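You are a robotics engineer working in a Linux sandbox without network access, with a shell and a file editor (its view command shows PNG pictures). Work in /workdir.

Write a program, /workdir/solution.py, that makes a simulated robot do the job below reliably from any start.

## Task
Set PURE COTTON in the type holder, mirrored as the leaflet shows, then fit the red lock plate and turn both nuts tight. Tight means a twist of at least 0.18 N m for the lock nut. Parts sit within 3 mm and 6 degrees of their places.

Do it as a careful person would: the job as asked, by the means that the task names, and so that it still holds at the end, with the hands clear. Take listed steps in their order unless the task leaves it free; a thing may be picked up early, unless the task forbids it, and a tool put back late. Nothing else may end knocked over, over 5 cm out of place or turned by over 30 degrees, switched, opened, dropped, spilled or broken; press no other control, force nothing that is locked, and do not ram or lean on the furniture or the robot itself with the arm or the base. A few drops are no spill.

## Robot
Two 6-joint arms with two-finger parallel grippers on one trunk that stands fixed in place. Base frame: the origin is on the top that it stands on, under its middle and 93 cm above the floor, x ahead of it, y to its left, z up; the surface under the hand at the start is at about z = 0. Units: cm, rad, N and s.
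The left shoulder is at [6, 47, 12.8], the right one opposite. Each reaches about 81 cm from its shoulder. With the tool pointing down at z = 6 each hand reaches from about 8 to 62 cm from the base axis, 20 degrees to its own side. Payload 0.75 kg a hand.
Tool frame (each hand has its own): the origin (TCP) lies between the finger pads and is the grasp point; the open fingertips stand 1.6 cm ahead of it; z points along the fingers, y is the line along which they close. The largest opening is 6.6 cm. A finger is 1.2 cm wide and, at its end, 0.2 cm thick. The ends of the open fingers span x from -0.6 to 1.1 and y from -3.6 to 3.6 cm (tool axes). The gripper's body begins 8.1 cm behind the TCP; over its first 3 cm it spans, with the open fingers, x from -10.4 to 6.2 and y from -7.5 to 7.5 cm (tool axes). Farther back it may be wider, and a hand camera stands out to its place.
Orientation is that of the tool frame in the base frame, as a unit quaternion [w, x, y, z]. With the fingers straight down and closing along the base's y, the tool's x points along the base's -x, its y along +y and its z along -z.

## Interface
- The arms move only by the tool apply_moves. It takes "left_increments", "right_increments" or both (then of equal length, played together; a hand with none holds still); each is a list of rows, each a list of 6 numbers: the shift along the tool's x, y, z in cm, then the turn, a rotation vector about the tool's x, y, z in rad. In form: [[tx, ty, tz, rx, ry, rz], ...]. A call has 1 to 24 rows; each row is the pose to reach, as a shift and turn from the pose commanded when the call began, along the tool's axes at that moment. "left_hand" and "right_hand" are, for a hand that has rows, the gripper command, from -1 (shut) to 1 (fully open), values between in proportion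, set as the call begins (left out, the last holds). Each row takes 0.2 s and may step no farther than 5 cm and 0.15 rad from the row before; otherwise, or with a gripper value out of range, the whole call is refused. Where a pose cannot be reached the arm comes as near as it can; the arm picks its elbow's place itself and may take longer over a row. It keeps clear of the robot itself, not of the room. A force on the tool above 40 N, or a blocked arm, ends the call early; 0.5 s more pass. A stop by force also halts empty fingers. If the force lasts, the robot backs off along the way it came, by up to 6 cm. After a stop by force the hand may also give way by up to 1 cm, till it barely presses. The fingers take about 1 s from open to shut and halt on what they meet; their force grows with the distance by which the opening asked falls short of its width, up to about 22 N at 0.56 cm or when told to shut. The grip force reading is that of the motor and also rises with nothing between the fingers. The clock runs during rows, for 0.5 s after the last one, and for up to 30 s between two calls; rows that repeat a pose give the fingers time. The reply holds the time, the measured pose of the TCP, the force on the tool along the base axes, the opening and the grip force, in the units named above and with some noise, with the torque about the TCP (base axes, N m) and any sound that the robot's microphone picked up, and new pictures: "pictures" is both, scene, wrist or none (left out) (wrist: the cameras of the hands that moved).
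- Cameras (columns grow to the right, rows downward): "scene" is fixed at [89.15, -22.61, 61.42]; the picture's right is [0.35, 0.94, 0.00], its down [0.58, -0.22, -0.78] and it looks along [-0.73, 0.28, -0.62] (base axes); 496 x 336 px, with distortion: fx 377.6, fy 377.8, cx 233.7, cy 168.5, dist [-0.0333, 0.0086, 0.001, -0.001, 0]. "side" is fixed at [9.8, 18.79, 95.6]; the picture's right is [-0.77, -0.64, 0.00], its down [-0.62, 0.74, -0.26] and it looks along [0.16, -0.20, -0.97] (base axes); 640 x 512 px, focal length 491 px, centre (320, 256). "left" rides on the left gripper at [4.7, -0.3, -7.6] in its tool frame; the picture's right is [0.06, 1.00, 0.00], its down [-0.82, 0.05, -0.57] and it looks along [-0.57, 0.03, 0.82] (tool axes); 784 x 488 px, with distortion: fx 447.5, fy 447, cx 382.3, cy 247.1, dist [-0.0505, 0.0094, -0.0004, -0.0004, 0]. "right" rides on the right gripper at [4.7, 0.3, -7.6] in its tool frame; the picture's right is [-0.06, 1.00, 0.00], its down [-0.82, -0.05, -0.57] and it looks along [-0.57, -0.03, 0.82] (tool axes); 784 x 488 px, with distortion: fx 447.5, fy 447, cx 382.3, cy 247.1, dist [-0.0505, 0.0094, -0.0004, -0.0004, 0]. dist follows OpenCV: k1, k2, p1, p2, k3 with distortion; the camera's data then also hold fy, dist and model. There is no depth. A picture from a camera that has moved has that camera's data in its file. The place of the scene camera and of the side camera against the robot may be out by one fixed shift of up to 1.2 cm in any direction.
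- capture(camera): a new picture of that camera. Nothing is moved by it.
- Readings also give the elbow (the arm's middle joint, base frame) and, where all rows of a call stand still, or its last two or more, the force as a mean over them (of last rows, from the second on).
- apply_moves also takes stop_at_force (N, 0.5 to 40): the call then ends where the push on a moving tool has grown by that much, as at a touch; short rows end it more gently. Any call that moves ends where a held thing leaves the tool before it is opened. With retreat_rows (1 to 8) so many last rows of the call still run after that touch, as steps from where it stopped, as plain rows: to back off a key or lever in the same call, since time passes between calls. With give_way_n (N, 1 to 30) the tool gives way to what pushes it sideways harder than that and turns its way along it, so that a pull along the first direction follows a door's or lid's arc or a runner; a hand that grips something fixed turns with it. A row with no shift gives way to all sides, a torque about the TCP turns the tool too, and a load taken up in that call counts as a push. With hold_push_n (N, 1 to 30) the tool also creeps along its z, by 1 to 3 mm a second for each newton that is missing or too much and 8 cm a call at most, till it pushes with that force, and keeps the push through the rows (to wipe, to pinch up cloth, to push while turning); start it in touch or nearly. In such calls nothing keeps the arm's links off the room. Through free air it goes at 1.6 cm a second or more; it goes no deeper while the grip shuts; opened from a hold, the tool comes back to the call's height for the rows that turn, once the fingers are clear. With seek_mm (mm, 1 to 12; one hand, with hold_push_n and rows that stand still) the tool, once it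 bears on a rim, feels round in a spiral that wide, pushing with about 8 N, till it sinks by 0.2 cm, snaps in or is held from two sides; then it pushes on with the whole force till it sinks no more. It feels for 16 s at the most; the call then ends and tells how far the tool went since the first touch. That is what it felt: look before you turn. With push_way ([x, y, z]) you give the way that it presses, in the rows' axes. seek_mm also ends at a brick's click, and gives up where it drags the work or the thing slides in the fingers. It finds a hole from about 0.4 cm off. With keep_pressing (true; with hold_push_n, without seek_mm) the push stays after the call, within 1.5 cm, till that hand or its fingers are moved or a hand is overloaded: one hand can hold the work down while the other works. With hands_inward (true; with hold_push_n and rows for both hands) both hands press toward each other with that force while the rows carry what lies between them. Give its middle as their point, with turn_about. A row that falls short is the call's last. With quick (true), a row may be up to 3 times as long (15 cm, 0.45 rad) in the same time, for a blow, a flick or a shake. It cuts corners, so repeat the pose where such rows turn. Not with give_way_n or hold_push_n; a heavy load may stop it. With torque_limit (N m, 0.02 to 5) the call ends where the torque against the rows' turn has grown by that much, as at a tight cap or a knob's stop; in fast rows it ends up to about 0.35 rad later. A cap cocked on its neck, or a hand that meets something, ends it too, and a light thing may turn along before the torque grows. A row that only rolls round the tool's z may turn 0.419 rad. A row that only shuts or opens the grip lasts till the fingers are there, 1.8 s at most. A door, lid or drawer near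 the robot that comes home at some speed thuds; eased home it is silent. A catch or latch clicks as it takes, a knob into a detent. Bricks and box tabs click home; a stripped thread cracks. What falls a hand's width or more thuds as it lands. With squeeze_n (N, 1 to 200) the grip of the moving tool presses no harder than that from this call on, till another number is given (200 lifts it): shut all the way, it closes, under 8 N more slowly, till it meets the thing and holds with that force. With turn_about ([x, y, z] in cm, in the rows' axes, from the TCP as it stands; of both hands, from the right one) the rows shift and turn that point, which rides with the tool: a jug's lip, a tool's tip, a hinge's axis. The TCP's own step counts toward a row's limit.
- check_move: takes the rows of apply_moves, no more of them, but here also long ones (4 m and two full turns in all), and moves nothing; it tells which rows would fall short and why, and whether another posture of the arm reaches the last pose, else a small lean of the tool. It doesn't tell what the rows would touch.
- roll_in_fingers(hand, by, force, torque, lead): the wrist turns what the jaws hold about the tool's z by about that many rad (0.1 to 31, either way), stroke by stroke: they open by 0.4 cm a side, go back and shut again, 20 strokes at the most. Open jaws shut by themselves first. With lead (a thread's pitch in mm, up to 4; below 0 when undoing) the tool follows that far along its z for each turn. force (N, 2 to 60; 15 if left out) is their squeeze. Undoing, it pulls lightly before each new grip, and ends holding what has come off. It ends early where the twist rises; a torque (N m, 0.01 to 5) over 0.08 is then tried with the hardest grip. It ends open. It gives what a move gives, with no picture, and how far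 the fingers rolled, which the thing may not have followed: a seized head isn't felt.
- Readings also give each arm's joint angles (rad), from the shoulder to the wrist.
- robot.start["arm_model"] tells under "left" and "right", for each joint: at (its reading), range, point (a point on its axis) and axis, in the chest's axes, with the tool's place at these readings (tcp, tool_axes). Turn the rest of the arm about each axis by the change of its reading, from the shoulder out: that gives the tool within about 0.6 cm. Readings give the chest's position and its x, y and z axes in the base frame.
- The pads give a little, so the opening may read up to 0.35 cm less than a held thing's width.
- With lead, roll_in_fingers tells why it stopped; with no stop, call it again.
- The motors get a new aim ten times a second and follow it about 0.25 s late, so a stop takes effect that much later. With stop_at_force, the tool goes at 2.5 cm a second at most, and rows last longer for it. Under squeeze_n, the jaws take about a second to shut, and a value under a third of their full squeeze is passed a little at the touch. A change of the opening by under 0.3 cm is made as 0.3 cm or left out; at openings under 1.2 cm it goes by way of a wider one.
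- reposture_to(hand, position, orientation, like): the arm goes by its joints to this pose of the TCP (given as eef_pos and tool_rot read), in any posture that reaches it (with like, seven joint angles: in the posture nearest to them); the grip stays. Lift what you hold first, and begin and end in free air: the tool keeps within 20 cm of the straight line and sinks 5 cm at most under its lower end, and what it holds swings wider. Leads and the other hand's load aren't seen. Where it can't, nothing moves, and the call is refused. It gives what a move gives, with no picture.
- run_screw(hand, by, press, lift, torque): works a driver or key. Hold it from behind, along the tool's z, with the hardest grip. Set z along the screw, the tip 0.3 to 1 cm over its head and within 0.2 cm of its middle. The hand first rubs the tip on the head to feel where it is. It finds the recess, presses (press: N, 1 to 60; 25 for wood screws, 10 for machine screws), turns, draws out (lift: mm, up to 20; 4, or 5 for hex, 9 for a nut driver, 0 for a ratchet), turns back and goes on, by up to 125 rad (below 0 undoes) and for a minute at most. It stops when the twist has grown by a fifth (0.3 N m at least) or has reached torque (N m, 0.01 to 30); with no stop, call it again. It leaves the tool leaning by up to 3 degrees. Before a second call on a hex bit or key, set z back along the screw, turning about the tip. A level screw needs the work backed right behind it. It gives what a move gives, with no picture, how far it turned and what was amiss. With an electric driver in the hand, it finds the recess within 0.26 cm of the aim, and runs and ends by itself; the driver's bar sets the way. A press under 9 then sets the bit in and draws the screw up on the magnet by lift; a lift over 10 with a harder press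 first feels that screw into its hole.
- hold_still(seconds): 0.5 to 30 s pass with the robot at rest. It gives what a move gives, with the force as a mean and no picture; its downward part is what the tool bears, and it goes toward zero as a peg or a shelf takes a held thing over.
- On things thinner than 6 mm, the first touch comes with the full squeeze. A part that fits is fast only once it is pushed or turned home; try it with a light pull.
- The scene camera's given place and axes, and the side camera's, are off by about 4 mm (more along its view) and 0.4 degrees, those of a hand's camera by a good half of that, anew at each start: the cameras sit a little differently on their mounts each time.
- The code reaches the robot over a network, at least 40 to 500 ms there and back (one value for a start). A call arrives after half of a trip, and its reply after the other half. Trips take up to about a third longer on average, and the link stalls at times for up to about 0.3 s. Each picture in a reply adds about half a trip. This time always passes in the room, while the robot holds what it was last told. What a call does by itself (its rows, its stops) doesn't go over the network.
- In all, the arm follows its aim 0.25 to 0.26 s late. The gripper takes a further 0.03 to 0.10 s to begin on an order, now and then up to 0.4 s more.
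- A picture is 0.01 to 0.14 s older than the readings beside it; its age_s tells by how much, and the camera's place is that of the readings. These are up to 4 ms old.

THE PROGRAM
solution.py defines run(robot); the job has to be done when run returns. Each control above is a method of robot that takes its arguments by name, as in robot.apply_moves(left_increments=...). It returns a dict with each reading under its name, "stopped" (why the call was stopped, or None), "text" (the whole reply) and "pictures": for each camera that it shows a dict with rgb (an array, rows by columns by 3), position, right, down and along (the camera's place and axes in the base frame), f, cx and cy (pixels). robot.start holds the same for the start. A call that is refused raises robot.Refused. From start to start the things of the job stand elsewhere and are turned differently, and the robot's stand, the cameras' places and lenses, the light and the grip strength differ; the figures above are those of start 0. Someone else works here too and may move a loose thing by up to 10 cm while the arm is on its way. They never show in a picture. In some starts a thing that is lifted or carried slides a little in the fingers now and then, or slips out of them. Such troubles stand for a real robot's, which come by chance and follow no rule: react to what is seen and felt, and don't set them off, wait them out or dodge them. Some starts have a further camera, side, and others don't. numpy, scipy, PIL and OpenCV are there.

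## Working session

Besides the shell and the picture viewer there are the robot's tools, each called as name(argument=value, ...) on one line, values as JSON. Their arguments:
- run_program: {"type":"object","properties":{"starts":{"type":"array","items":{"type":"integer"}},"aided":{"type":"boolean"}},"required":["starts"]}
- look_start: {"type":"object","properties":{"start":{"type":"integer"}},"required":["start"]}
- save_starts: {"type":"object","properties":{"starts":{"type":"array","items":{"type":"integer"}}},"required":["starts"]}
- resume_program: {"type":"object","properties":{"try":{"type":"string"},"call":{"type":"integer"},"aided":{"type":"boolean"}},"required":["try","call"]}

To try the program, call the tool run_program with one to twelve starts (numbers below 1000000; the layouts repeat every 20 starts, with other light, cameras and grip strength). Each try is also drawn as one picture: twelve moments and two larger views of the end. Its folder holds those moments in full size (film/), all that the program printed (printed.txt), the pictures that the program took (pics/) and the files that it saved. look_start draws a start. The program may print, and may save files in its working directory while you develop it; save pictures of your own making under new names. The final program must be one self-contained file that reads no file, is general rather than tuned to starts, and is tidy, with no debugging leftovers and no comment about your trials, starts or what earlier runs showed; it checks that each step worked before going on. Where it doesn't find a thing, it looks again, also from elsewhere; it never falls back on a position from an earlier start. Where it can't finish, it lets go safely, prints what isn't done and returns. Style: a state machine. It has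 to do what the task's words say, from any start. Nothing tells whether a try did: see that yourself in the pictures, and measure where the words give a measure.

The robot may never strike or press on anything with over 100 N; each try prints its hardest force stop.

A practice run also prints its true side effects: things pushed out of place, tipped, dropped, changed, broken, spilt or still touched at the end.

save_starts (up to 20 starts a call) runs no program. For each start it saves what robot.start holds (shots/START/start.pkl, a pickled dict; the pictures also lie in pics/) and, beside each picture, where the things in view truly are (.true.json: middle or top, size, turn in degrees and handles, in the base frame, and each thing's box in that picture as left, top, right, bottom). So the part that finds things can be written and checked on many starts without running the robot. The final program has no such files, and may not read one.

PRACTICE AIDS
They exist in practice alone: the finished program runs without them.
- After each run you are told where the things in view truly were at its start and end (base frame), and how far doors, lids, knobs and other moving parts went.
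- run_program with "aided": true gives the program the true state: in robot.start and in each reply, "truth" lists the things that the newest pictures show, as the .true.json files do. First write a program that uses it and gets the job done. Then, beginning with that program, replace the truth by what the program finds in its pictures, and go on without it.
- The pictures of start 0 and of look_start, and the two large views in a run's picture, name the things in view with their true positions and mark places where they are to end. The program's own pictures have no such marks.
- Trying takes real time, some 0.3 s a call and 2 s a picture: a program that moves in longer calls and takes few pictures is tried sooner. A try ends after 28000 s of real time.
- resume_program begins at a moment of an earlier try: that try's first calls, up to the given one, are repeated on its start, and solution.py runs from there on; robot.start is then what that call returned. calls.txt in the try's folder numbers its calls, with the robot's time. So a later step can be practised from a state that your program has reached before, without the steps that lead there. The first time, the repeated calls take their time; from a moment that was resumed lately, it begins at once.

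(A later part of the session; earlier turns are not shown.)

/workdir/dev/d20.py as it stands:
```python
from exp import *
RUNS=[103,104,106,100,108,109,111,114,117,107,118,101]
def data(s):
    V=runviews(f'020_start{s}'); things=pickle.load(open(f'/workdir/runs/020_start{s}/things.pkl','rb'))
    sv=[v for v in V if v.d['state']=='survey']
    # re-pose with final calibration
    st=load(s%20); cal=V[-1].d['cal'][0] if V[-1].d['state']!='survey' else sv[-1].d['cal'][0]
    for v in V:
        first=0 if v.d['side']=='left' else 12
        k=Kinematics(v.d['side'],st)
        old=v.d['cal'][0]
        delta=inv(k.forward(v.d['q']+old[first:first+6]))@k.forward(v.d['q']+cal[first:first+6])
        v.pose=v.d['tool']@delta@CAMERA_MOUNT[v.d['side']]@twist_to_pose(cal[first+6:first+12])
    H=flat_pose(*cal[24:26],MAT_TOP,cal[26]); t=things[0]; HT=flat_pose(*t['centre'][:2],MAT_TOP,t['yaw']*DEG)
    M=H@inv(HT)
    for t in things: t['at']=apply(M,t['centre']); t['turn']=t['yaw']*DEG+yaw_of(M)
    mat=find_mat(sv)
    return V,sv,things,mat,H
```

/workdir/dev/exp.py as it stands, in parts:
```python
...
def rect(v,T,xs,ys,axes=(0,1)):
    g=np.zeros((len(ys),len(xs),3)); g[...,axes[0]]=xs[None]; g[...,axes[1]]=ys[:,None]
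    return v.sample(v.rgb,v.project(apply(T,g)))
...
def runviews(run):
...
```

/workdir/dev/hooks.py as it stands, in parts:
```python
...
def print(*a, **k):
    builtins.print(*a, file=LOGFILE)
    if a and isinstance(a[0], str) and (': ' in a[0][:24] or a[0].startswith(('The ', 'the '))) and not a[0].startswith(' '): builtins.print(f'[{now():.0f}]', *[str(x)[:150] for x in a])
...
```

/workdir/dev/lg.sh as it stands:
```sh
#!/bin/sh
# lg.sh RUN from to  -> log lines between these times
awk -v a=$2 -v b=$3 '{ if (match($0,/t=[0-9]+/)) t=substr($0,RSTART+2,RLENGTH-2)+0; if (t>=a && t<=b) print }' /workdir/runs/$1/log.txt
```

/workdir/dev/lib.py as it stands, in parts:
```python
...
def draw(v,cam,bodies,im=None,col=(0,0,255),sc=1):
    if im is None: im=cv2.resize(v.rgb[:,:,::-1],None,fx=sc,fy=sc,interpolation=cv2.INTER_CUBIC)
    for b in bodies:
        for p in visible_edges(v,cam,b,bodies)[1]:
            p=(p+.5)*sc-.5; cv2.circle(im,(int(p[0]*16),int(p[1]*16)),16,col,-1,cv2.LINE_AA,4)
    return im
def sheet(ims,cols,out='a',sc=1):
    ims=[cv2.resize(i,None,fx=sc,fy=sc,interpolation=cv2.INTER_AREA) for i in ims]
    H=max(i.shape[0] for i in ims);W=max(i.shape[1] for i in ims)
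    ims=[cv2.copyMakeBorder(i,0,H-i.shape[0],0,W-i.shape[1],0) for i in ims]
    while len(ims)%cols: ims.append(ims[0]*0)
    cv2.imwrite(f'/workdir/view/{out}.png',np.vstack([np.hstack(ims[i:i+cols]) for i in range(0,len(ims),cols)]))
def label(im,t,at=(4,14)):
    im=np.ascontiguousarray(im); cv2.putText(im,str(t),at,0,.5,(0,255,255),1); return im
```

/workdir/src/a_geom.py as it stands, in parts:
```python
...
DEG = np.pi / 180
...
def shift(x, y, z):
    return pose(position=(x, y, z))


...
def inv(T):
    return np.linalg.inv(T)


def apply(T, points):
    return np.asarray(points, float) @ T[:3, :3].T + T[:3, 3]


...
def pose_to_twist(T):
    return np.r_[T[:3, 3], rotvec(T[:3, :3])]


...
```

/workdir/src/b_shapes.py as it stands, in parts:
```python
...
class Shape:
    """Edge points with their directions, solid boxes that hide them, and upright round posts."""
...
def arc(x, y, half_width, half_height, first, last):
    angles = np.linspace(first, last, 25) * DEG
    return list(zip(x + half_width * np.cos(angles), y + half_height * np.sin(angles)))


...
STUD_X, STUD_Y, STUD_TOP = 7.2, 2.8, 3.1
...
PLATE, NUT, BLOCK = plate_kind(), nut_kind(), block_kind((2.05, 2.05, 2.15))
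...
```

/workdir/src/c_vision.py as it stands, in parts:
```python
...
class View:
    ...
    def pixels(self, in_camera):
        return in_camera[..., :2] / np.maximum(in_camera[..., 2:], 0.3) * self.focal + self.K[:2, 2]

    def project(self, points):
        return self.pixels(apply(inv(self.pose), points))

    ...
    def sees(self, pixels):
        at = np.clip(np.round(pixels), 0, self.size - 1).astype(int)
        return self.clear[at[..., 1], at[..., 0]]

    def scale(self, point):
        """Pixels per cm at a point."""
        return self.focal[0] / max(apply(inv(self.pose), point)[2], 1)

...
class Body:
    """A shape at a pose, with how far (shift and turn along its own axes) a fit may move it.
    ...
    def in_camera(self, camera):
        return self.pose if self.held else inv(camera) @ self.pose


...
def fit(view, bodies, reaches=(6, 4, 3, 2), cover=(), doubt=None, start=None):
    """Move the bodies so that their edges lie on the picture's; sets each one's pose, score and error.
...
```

View /workdir/view/a.png

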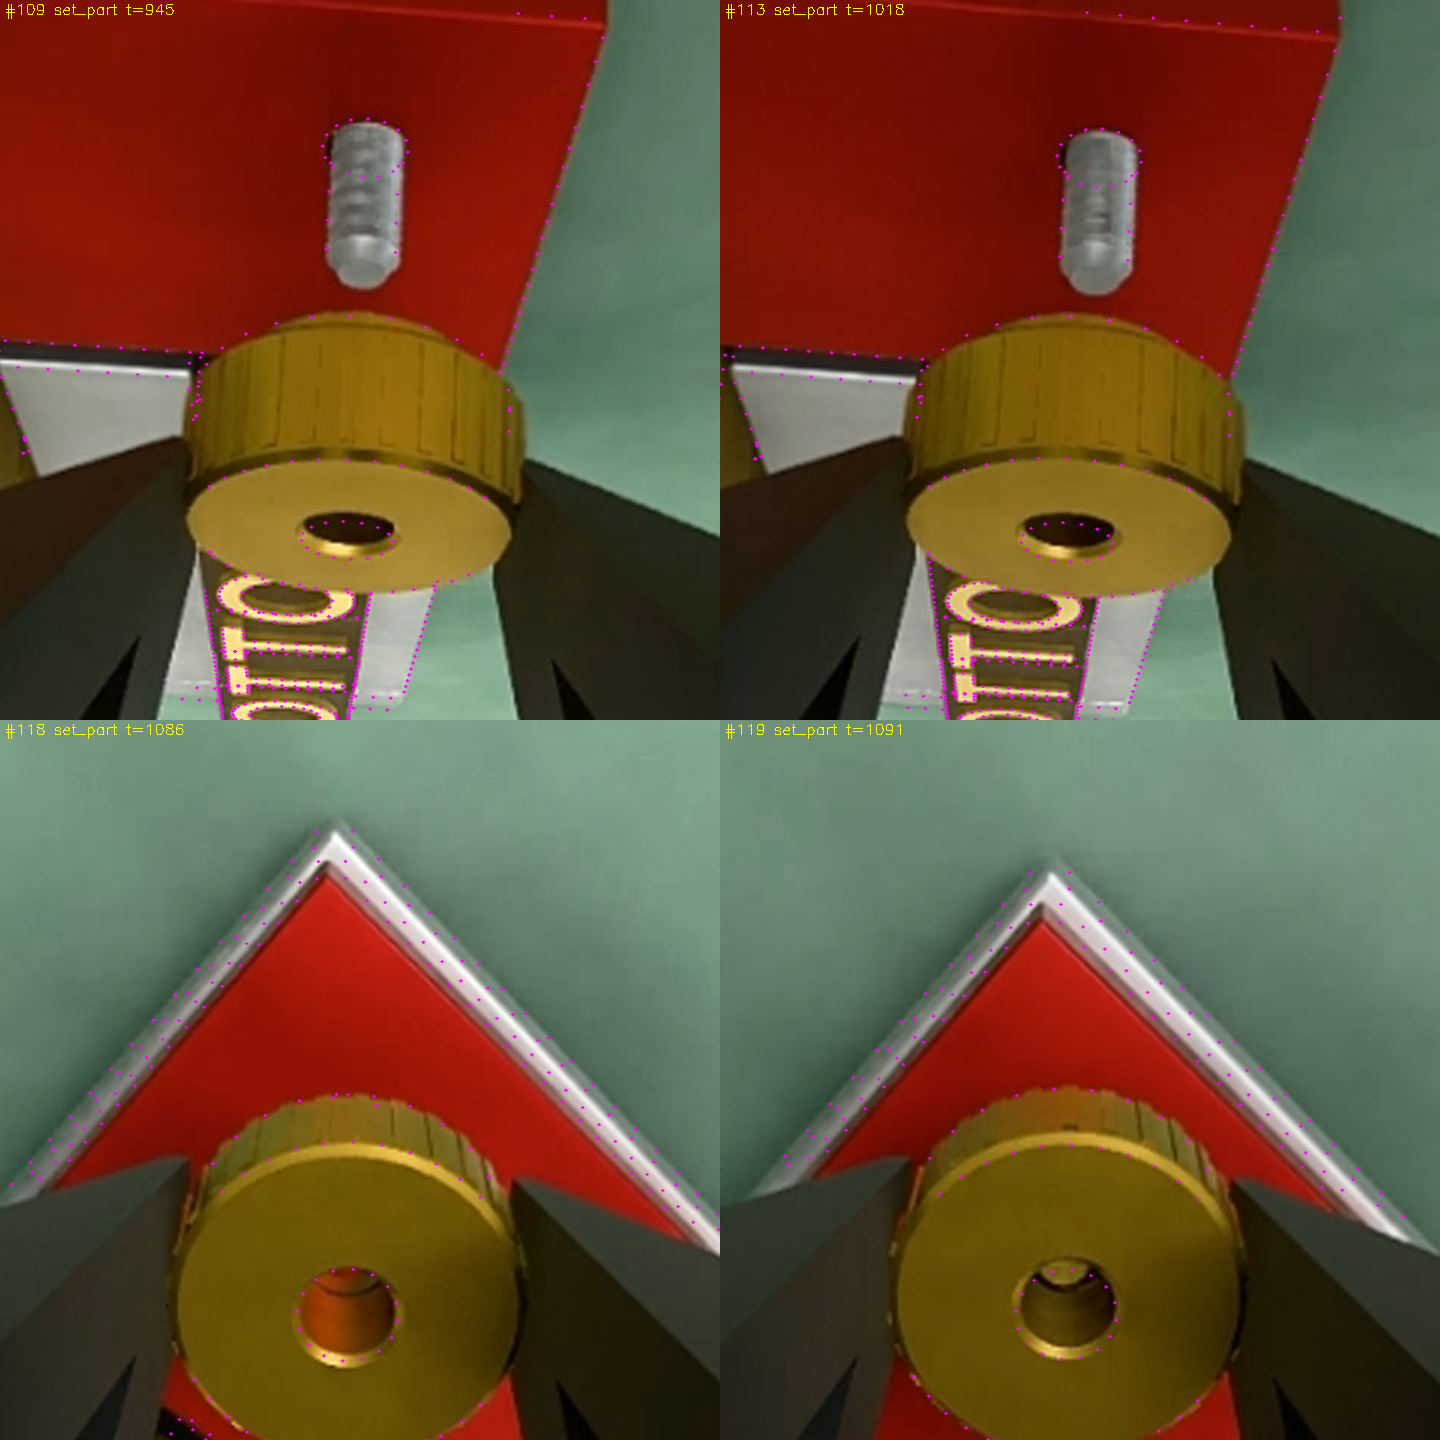

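```bash
cd /workdir/dev; cat > t47.py <<'EOF'
from d20 import *
# manual overlay of ring model on held views + leaning views
def rings(v,T,spec,im,sc):
    for r,z,col in spec:
        a=np.linspace(0,2*np.pi,60); P=v.pixels(apply(T,np.c_[r*np.cos(a),r*np.sin(a),z+0*a]))
        for p in (P+.5)*sc-.5: cv2.circle(im,(int(p[0]*16),int(p[1]*16)),16,col,-1,cv2.LINE_AA,4)
def model(r1,r2,z2,z3,r4,r5,h=1.3):
    boxes=[((-x,-y,z3),(x,y,z2)) for x,y in arc(0,0,r2,r2,0,90)[2::4]]+[((-x,-y,0),(x,y,h)) for x,y in arc(0,0,r4-.03,r4-.03,0,90)[2::4]]+[((-x,-y,z2),(x,y,h)) for x,y in arc(0,0,r1-.02,r1-.02,0,90)[2::4]]
    R=[((0,0,h),r1,40),((0,0,z3),r2,40),((0,0,h),r5,16),((0,0,0),r4,28)]
    return Shape([],boxes,R,[(0,0,r2,z3+.1,z2-.1)])
items=[]
V=runviews('022_start123')
for i in (108,109,111,118,119,117):
    v=V[i]; items.append((v,inv(v.d['mount'])@v.d['seen_load'],True))
for i,v in enumerate(V):
    if v.d['state'] in('approach','inspect'):
        for n,T,s in v.d['parts']:
            if n=='lock nut' and s and v.scale(T[:3,3])>24 and v.sees(v.project(apply(T,NUT.hull))).all(): items.append((v,T,False))
print(len(items))
from scipy.optimize import minimize
def score(p,show=False):
    sh=model(*p); S=[]; ims=[]
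    for k,(v,T,held) in enumerate(items):
        b=Body(sh,T,(.4,.4,.4,.05,.05,0),held); fit(v,[b],(8,5,3,2,2)); S.append(b.score)
        if show:
            items[k]=(v,b.pose,held); sc=3 if held else 4
            im=draw(v,v.pose,[b],sc=sc,col=(255,0,255)); c=(v.pixels(apply(b.in_camera(v.pose),NUT.middle))*sc).astype(int)
            ims.append(cv2.copyMakeBorder(im,230,230,230,230,0)[c[1]:c[1]+460,c[0]:c[0]+460])
            if held: print(pose_to_twist(inv(v.d['seen_load'])@v.d['mount']@b.pose).round(2))
    if show: print(np.round(S,2)); sheet(ims[:12],4)
    return -np.mean(S)
p=np.array([1.15,1.24,1.2,.25,.85,.38]); score(p,True)
for it in range(3):
    for k in (0,3,4,5,2):
        c=[(score(p+d*np.eye(6)[k]),d) for d in np.array([-2,-1,0,1,2])*.04/(it+1)]; p[k]+=min(c)[1]
    print(p,score(p,True))
EOF
python3 t47.py
```

```text
13
[-0.13  0.1   0.03 -0.   -0.03  0.  ]
[-0.13  0.04  0.03 -0.02 -0.02 -0.  ]
[-0.26  0.13  0.09 -0.01 -0.02  0.  ]
[-0.02 -0.08  0.2  -0.    0.   -0.  ]
[-0.05 -0.1   0.28  0.06 -0.01  0.  ]
[-0.   -0.08  0.22  0.   -0.01 -0.  ]
[0.79 0.76 0.77 0.9  0.84 0.91 0.55 0.49 0.91 0.67 0.77 0.89 0.7 ]
[-0.25  0.15  0.05  0.01 -0.    0.  ]
[-0.34  0.19  0.1   0.01  0.02 -0.  ]
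[-0.32  0.17  0.1   0.01  0.02  0.  ]
[-0.02 -0.07  0.05 -0.02  0.    0.  ]
[-0.05 -0.06  0.1   0.05  0.    0.  ]
[ 0.01 -0.07  0.05 -0.02 -0.01  0.  ]
[0.7  0.8  0.82 0.91 0.91 0.91 0.84 0.91 0.86 0.84 0.88 0.75 0.86]
[1.23 1.24 1.12 0.33 0.89 0.34] -0.8444092990678869
[-0.37  0.19  0.12  0.01  0.03  0.  ]
[-0.41  0.22  0.14  0.01  0.03 -0.  ]
[-0.35  0.18  0.11  0.01  0.03  0.  ]
[-0.02 -0.07 -0.02 -0.05  0.01  0.  ]
[-0.05 -0.05  0.03  0.03  0.01  0.  ]
[ 0.01 -0.07 -0.   -0.04 -0.01 -0.  ]
[0.8  0.79 0.82 0.92 0.92 0.91 0.87 0.93 0.83 0.88 0.88 0.68 0.9 ]
[1.25 1.24 1.08 0.33 0.89 0.34] -0.8554956199405536
[-0.37  0.19  0.12  0.01  0.03  0.  ]
[-0.4   0.21  0.14  0.01  0.03 -0.  ]
[-0.35  0.18  0.11  0.01  0.02  0.  ]
[-0.01 -0.08  0.   -0.04  0.    0.  ]
[-0.05 -0.06  0.07  0.04  0.01  0.  ]
[ 0.01 -0.07  0.03 -0.03 -0.01  0.  ]
[0.81 0.81 0.83 0.92 0.92 0.91 0.85 0.93 0.85 0.87 0.86 0.72 0.88]
[1.24 1.24 1.11 0.33 0.89 0.34] -0.8582074605283226
```

View /workdir/view/a.png

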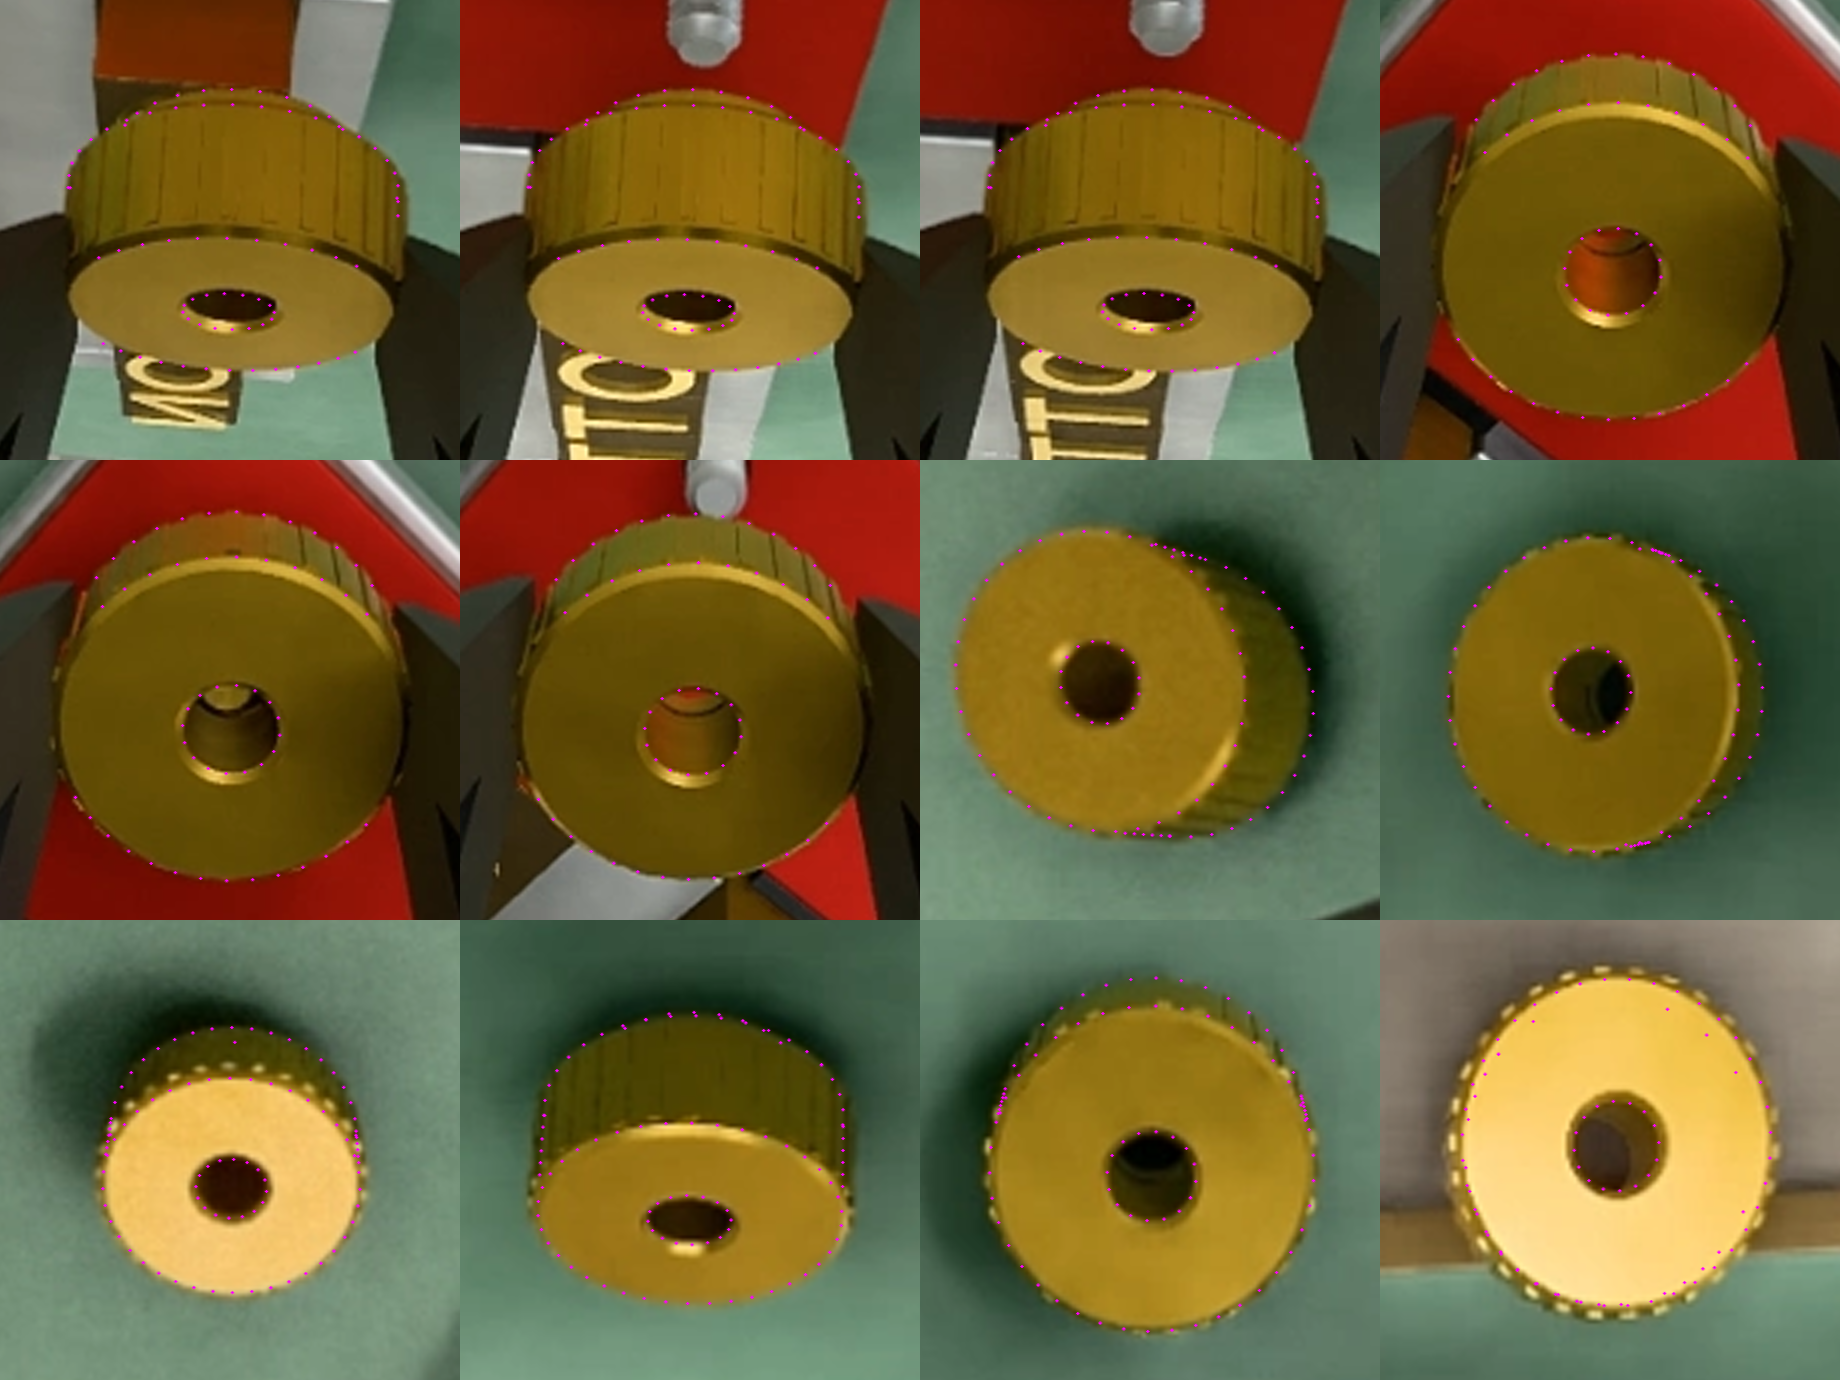

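```bash
cd /workdir/dev; cat > t48.py <<'EOF'
from exp import *
V=runviews('022_start123'); ims=[]
for i,v in enumerate(V):
    if v.d['state'] in('tighten_nut','check_holder') and 'seen_holder' in v.d and v.d['time']>1200:
        H=v.d['seen_holder']
        for sy in (1,-1):
            T=H@shift(STUD_X,sy*STUD_Y,1.9+1.3)
            if v.sees(v.project(T[:3,3][None]))[0] and v.scale(T[:3,3])>30 and len(ims)<12:
                xs=np.linspace(-1.6,1.6,400); im=np.ascontiguousarray(rect(v,T,xs,xs)[:,:,::-1])
                if im[200,120].astype(int)@[-1,0,1]<40 or im[200,120,1]<40: continue
                for r in (.32,.4,1.12,1.2,1.25):
                    for a in np.arange(0,360,12)*DEG: cv2.circle(im,(int((199.5+r*125*np.cos(a))*16),int((199.5+r*125*np.sin(a))*16)),12,(255,0,255),-1,cv2.LINE_AA,4)
                ims.append(label(im,f"#{i} {v.d['state']} {v.scale(T[:3,3]):.0f}"))
sheet(ims,4)
EOF
python3 t48.py; dev=1; ./lg.sh 022_start123 1200 1520 | grep  "roll [0-9]\|^[a-z]\|place" | grep -v "roll 0.00\|^run_nut" | cut -c1-120
```

```text
         roll 5.20 -> None q5 -2.60 twist 0.02 gap 2.32 z 5.25 t=1201
         roll 5.20 -> None q5 -2.60 twist 0.07 gap 2.32 z 5.34 t=1220
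         roll 5.20 -> None q5 -2.60 twist 0.05 gap 2.32 z 5.30 t=1238
         roll 5.20 -> stopped in row 7  q5 1.08 twist -0.15 gap 2.36 z 5.30 t=1253
tighten_nut t=1255 cpu=63 left
         roll 0.41 -> None q5 1.07 twist 0.32 gap 2.28 z 5.26 t=1263
approach t=1268 cpu=65 left
pick t=1270 cpu=65 left
put_aside t=1283 cpu=65 left
approach t=1298 cpu=65 left
   left lock nut@[25.79 -2.69  1.7 ]y-0t0 -> place tooltilt 0 open 4.5 cost 0.5
pick t=1301 cpu=66 left
set_part t=1313 cpu=66 left
release t=1327 cpu=67 left
      place lock nut 0.69 n81 off [ 0.01  0.02  0.73 -0.12  0.22 -0.  ]
reach_nut t=1334 cpu=68 left
         roll 5.20 -> None q5 -2.60 twist 0.01 gap 2.39 z 5.25 t=1357
         roll 5.20 -> None q5 -2.60 twist -0.01 gap 2.39 z 5.30 t=1374
         roll 5.20 -> None q5 -2.60 twist -0.00 gap 2.36 z 5.43 t=1394
         roll 5.20 -> None q5 -2.60 twist 0.00 gap 2.32 z 5.43 t=1409
         roll 5.20 -> None q5 -2.60 twist 0.01 gap 2.32 z 5.43 t=1428
         roll 5.20 -> None q5 -2.60 twist 0.06 gap 2.32 z 5.40 t=1445
         roll 5.20 -> None q5 -2.60 twist 0.03 gap 2.32 z 5.21 t=1466
         roll 5.20 -> stopped in row 7  q5 1.20 twist -0.24 gap 2.36 z 5.16 t=1480
tighten_nut t=1482 cpu=73 left
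         roll 0.41 -> None q5 1.19 twist 0.13 gap 2.36 z 5.11 t=1488
         roll 0.41 -> None q5 1.03 twist 0.39 gap 2.32 z 5.11 t=1499
check_holder t=1504 cpu=74 left
      place diamond 0.87 n79 off [-0.02  0.    0.   -0.01 -0.01 -0.16]
      place E 0.90 n92 off [-0.02 -0.01  0.   -0.   -0.    0.08]
      place R 0.85 n102 off [-0.01 -0.01  0.   -0.   -0.   -0.12]
      place U 0.85 n99 off [-0.02  0.01 -0.   -0.02 -0.   -0.12]
      place N 0.93 n115 off [-0.01 -0.01  0.    0.03 -0.   -0.24]
      place O 0.94 n100 off [ 0.03  0.03 -0.   -0.    0.01  0.24]
      place T 0.92 n76 off [ 0.03 -0.01  0.    0.02  0.01 -0.09]
      place T 0.95 n76 off [ 0.03  0.02 -0.   -0.    0.01 -0.14]
      place P 0.94 n88 off [-0.05  0.03  0.   -0.   -0.01  0.  ]
      place diamond 0.94 n63 off [-0.02  0.04 -0.   -0.03 -0.01 -0.07]
      place O 0.92 n107 off [ 0.06  0.01 -0.   -0.    0.02  0.04]
      place C 0.92 n119 off [ 0.22  0.01  0.06  0.57 -1.24  0.42]
      place lock plate 0.85 n184 off [-0.02 -0.01  0.   -0.04 -0.    0.49]
      place lock nut 0.87 n82 off [ 0.01  0.01 -0.13 -0.08  0.07 -0.  ]
      place lock nut 0.90 n83 off [-0.01 -0.02  0.04  0.08  0.02  0.  ]
finish t=1512 cpu=76 left
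```

View /workdir/view/a.png

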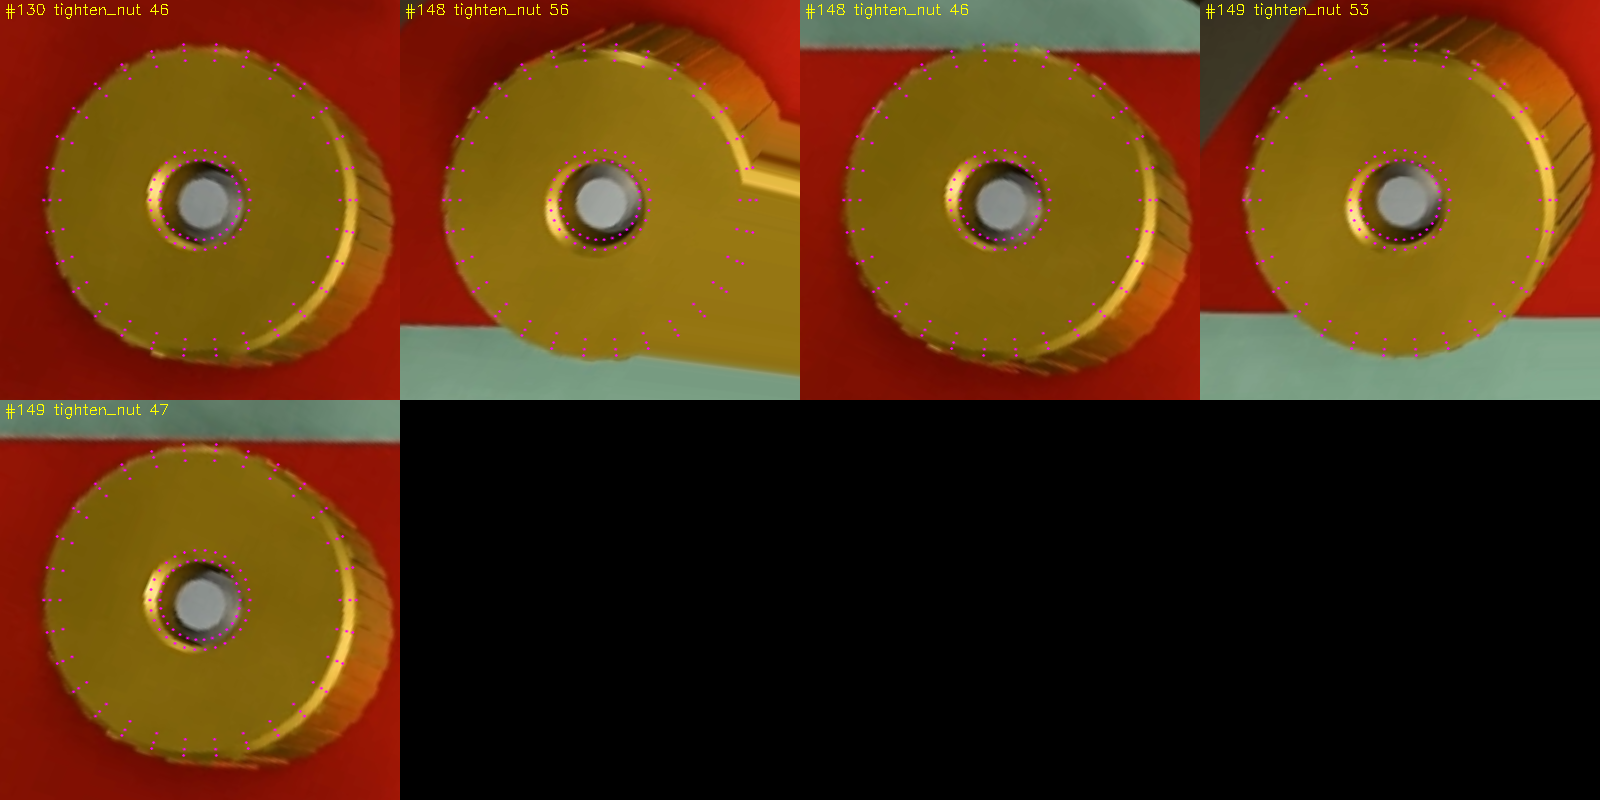

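```bash
cd /workdir && cat build.sh && wc -l src/*
```

```text
#!/bin/sh
# build.sh            -> final solution.py ;  build.sh dev [extra.py] -> with logging hooks
cd /workdir
cat src/*.py > solution.py
if [ "$1" = dev ]; then cat dev/hooks.py $2 >> solution.py; fi
python3 -m py_compile solution.py
   107 src/a_geom.py
   176 src/b_shapes.py
   233 src/c_vision.py
   314 src/d_find.py
   315 src/e_arm.py
   171 src/f_bench.py
   129 src/g_plan.py
   180 src/h_skills.py
   450 src/i_job.py
  2075 total
```

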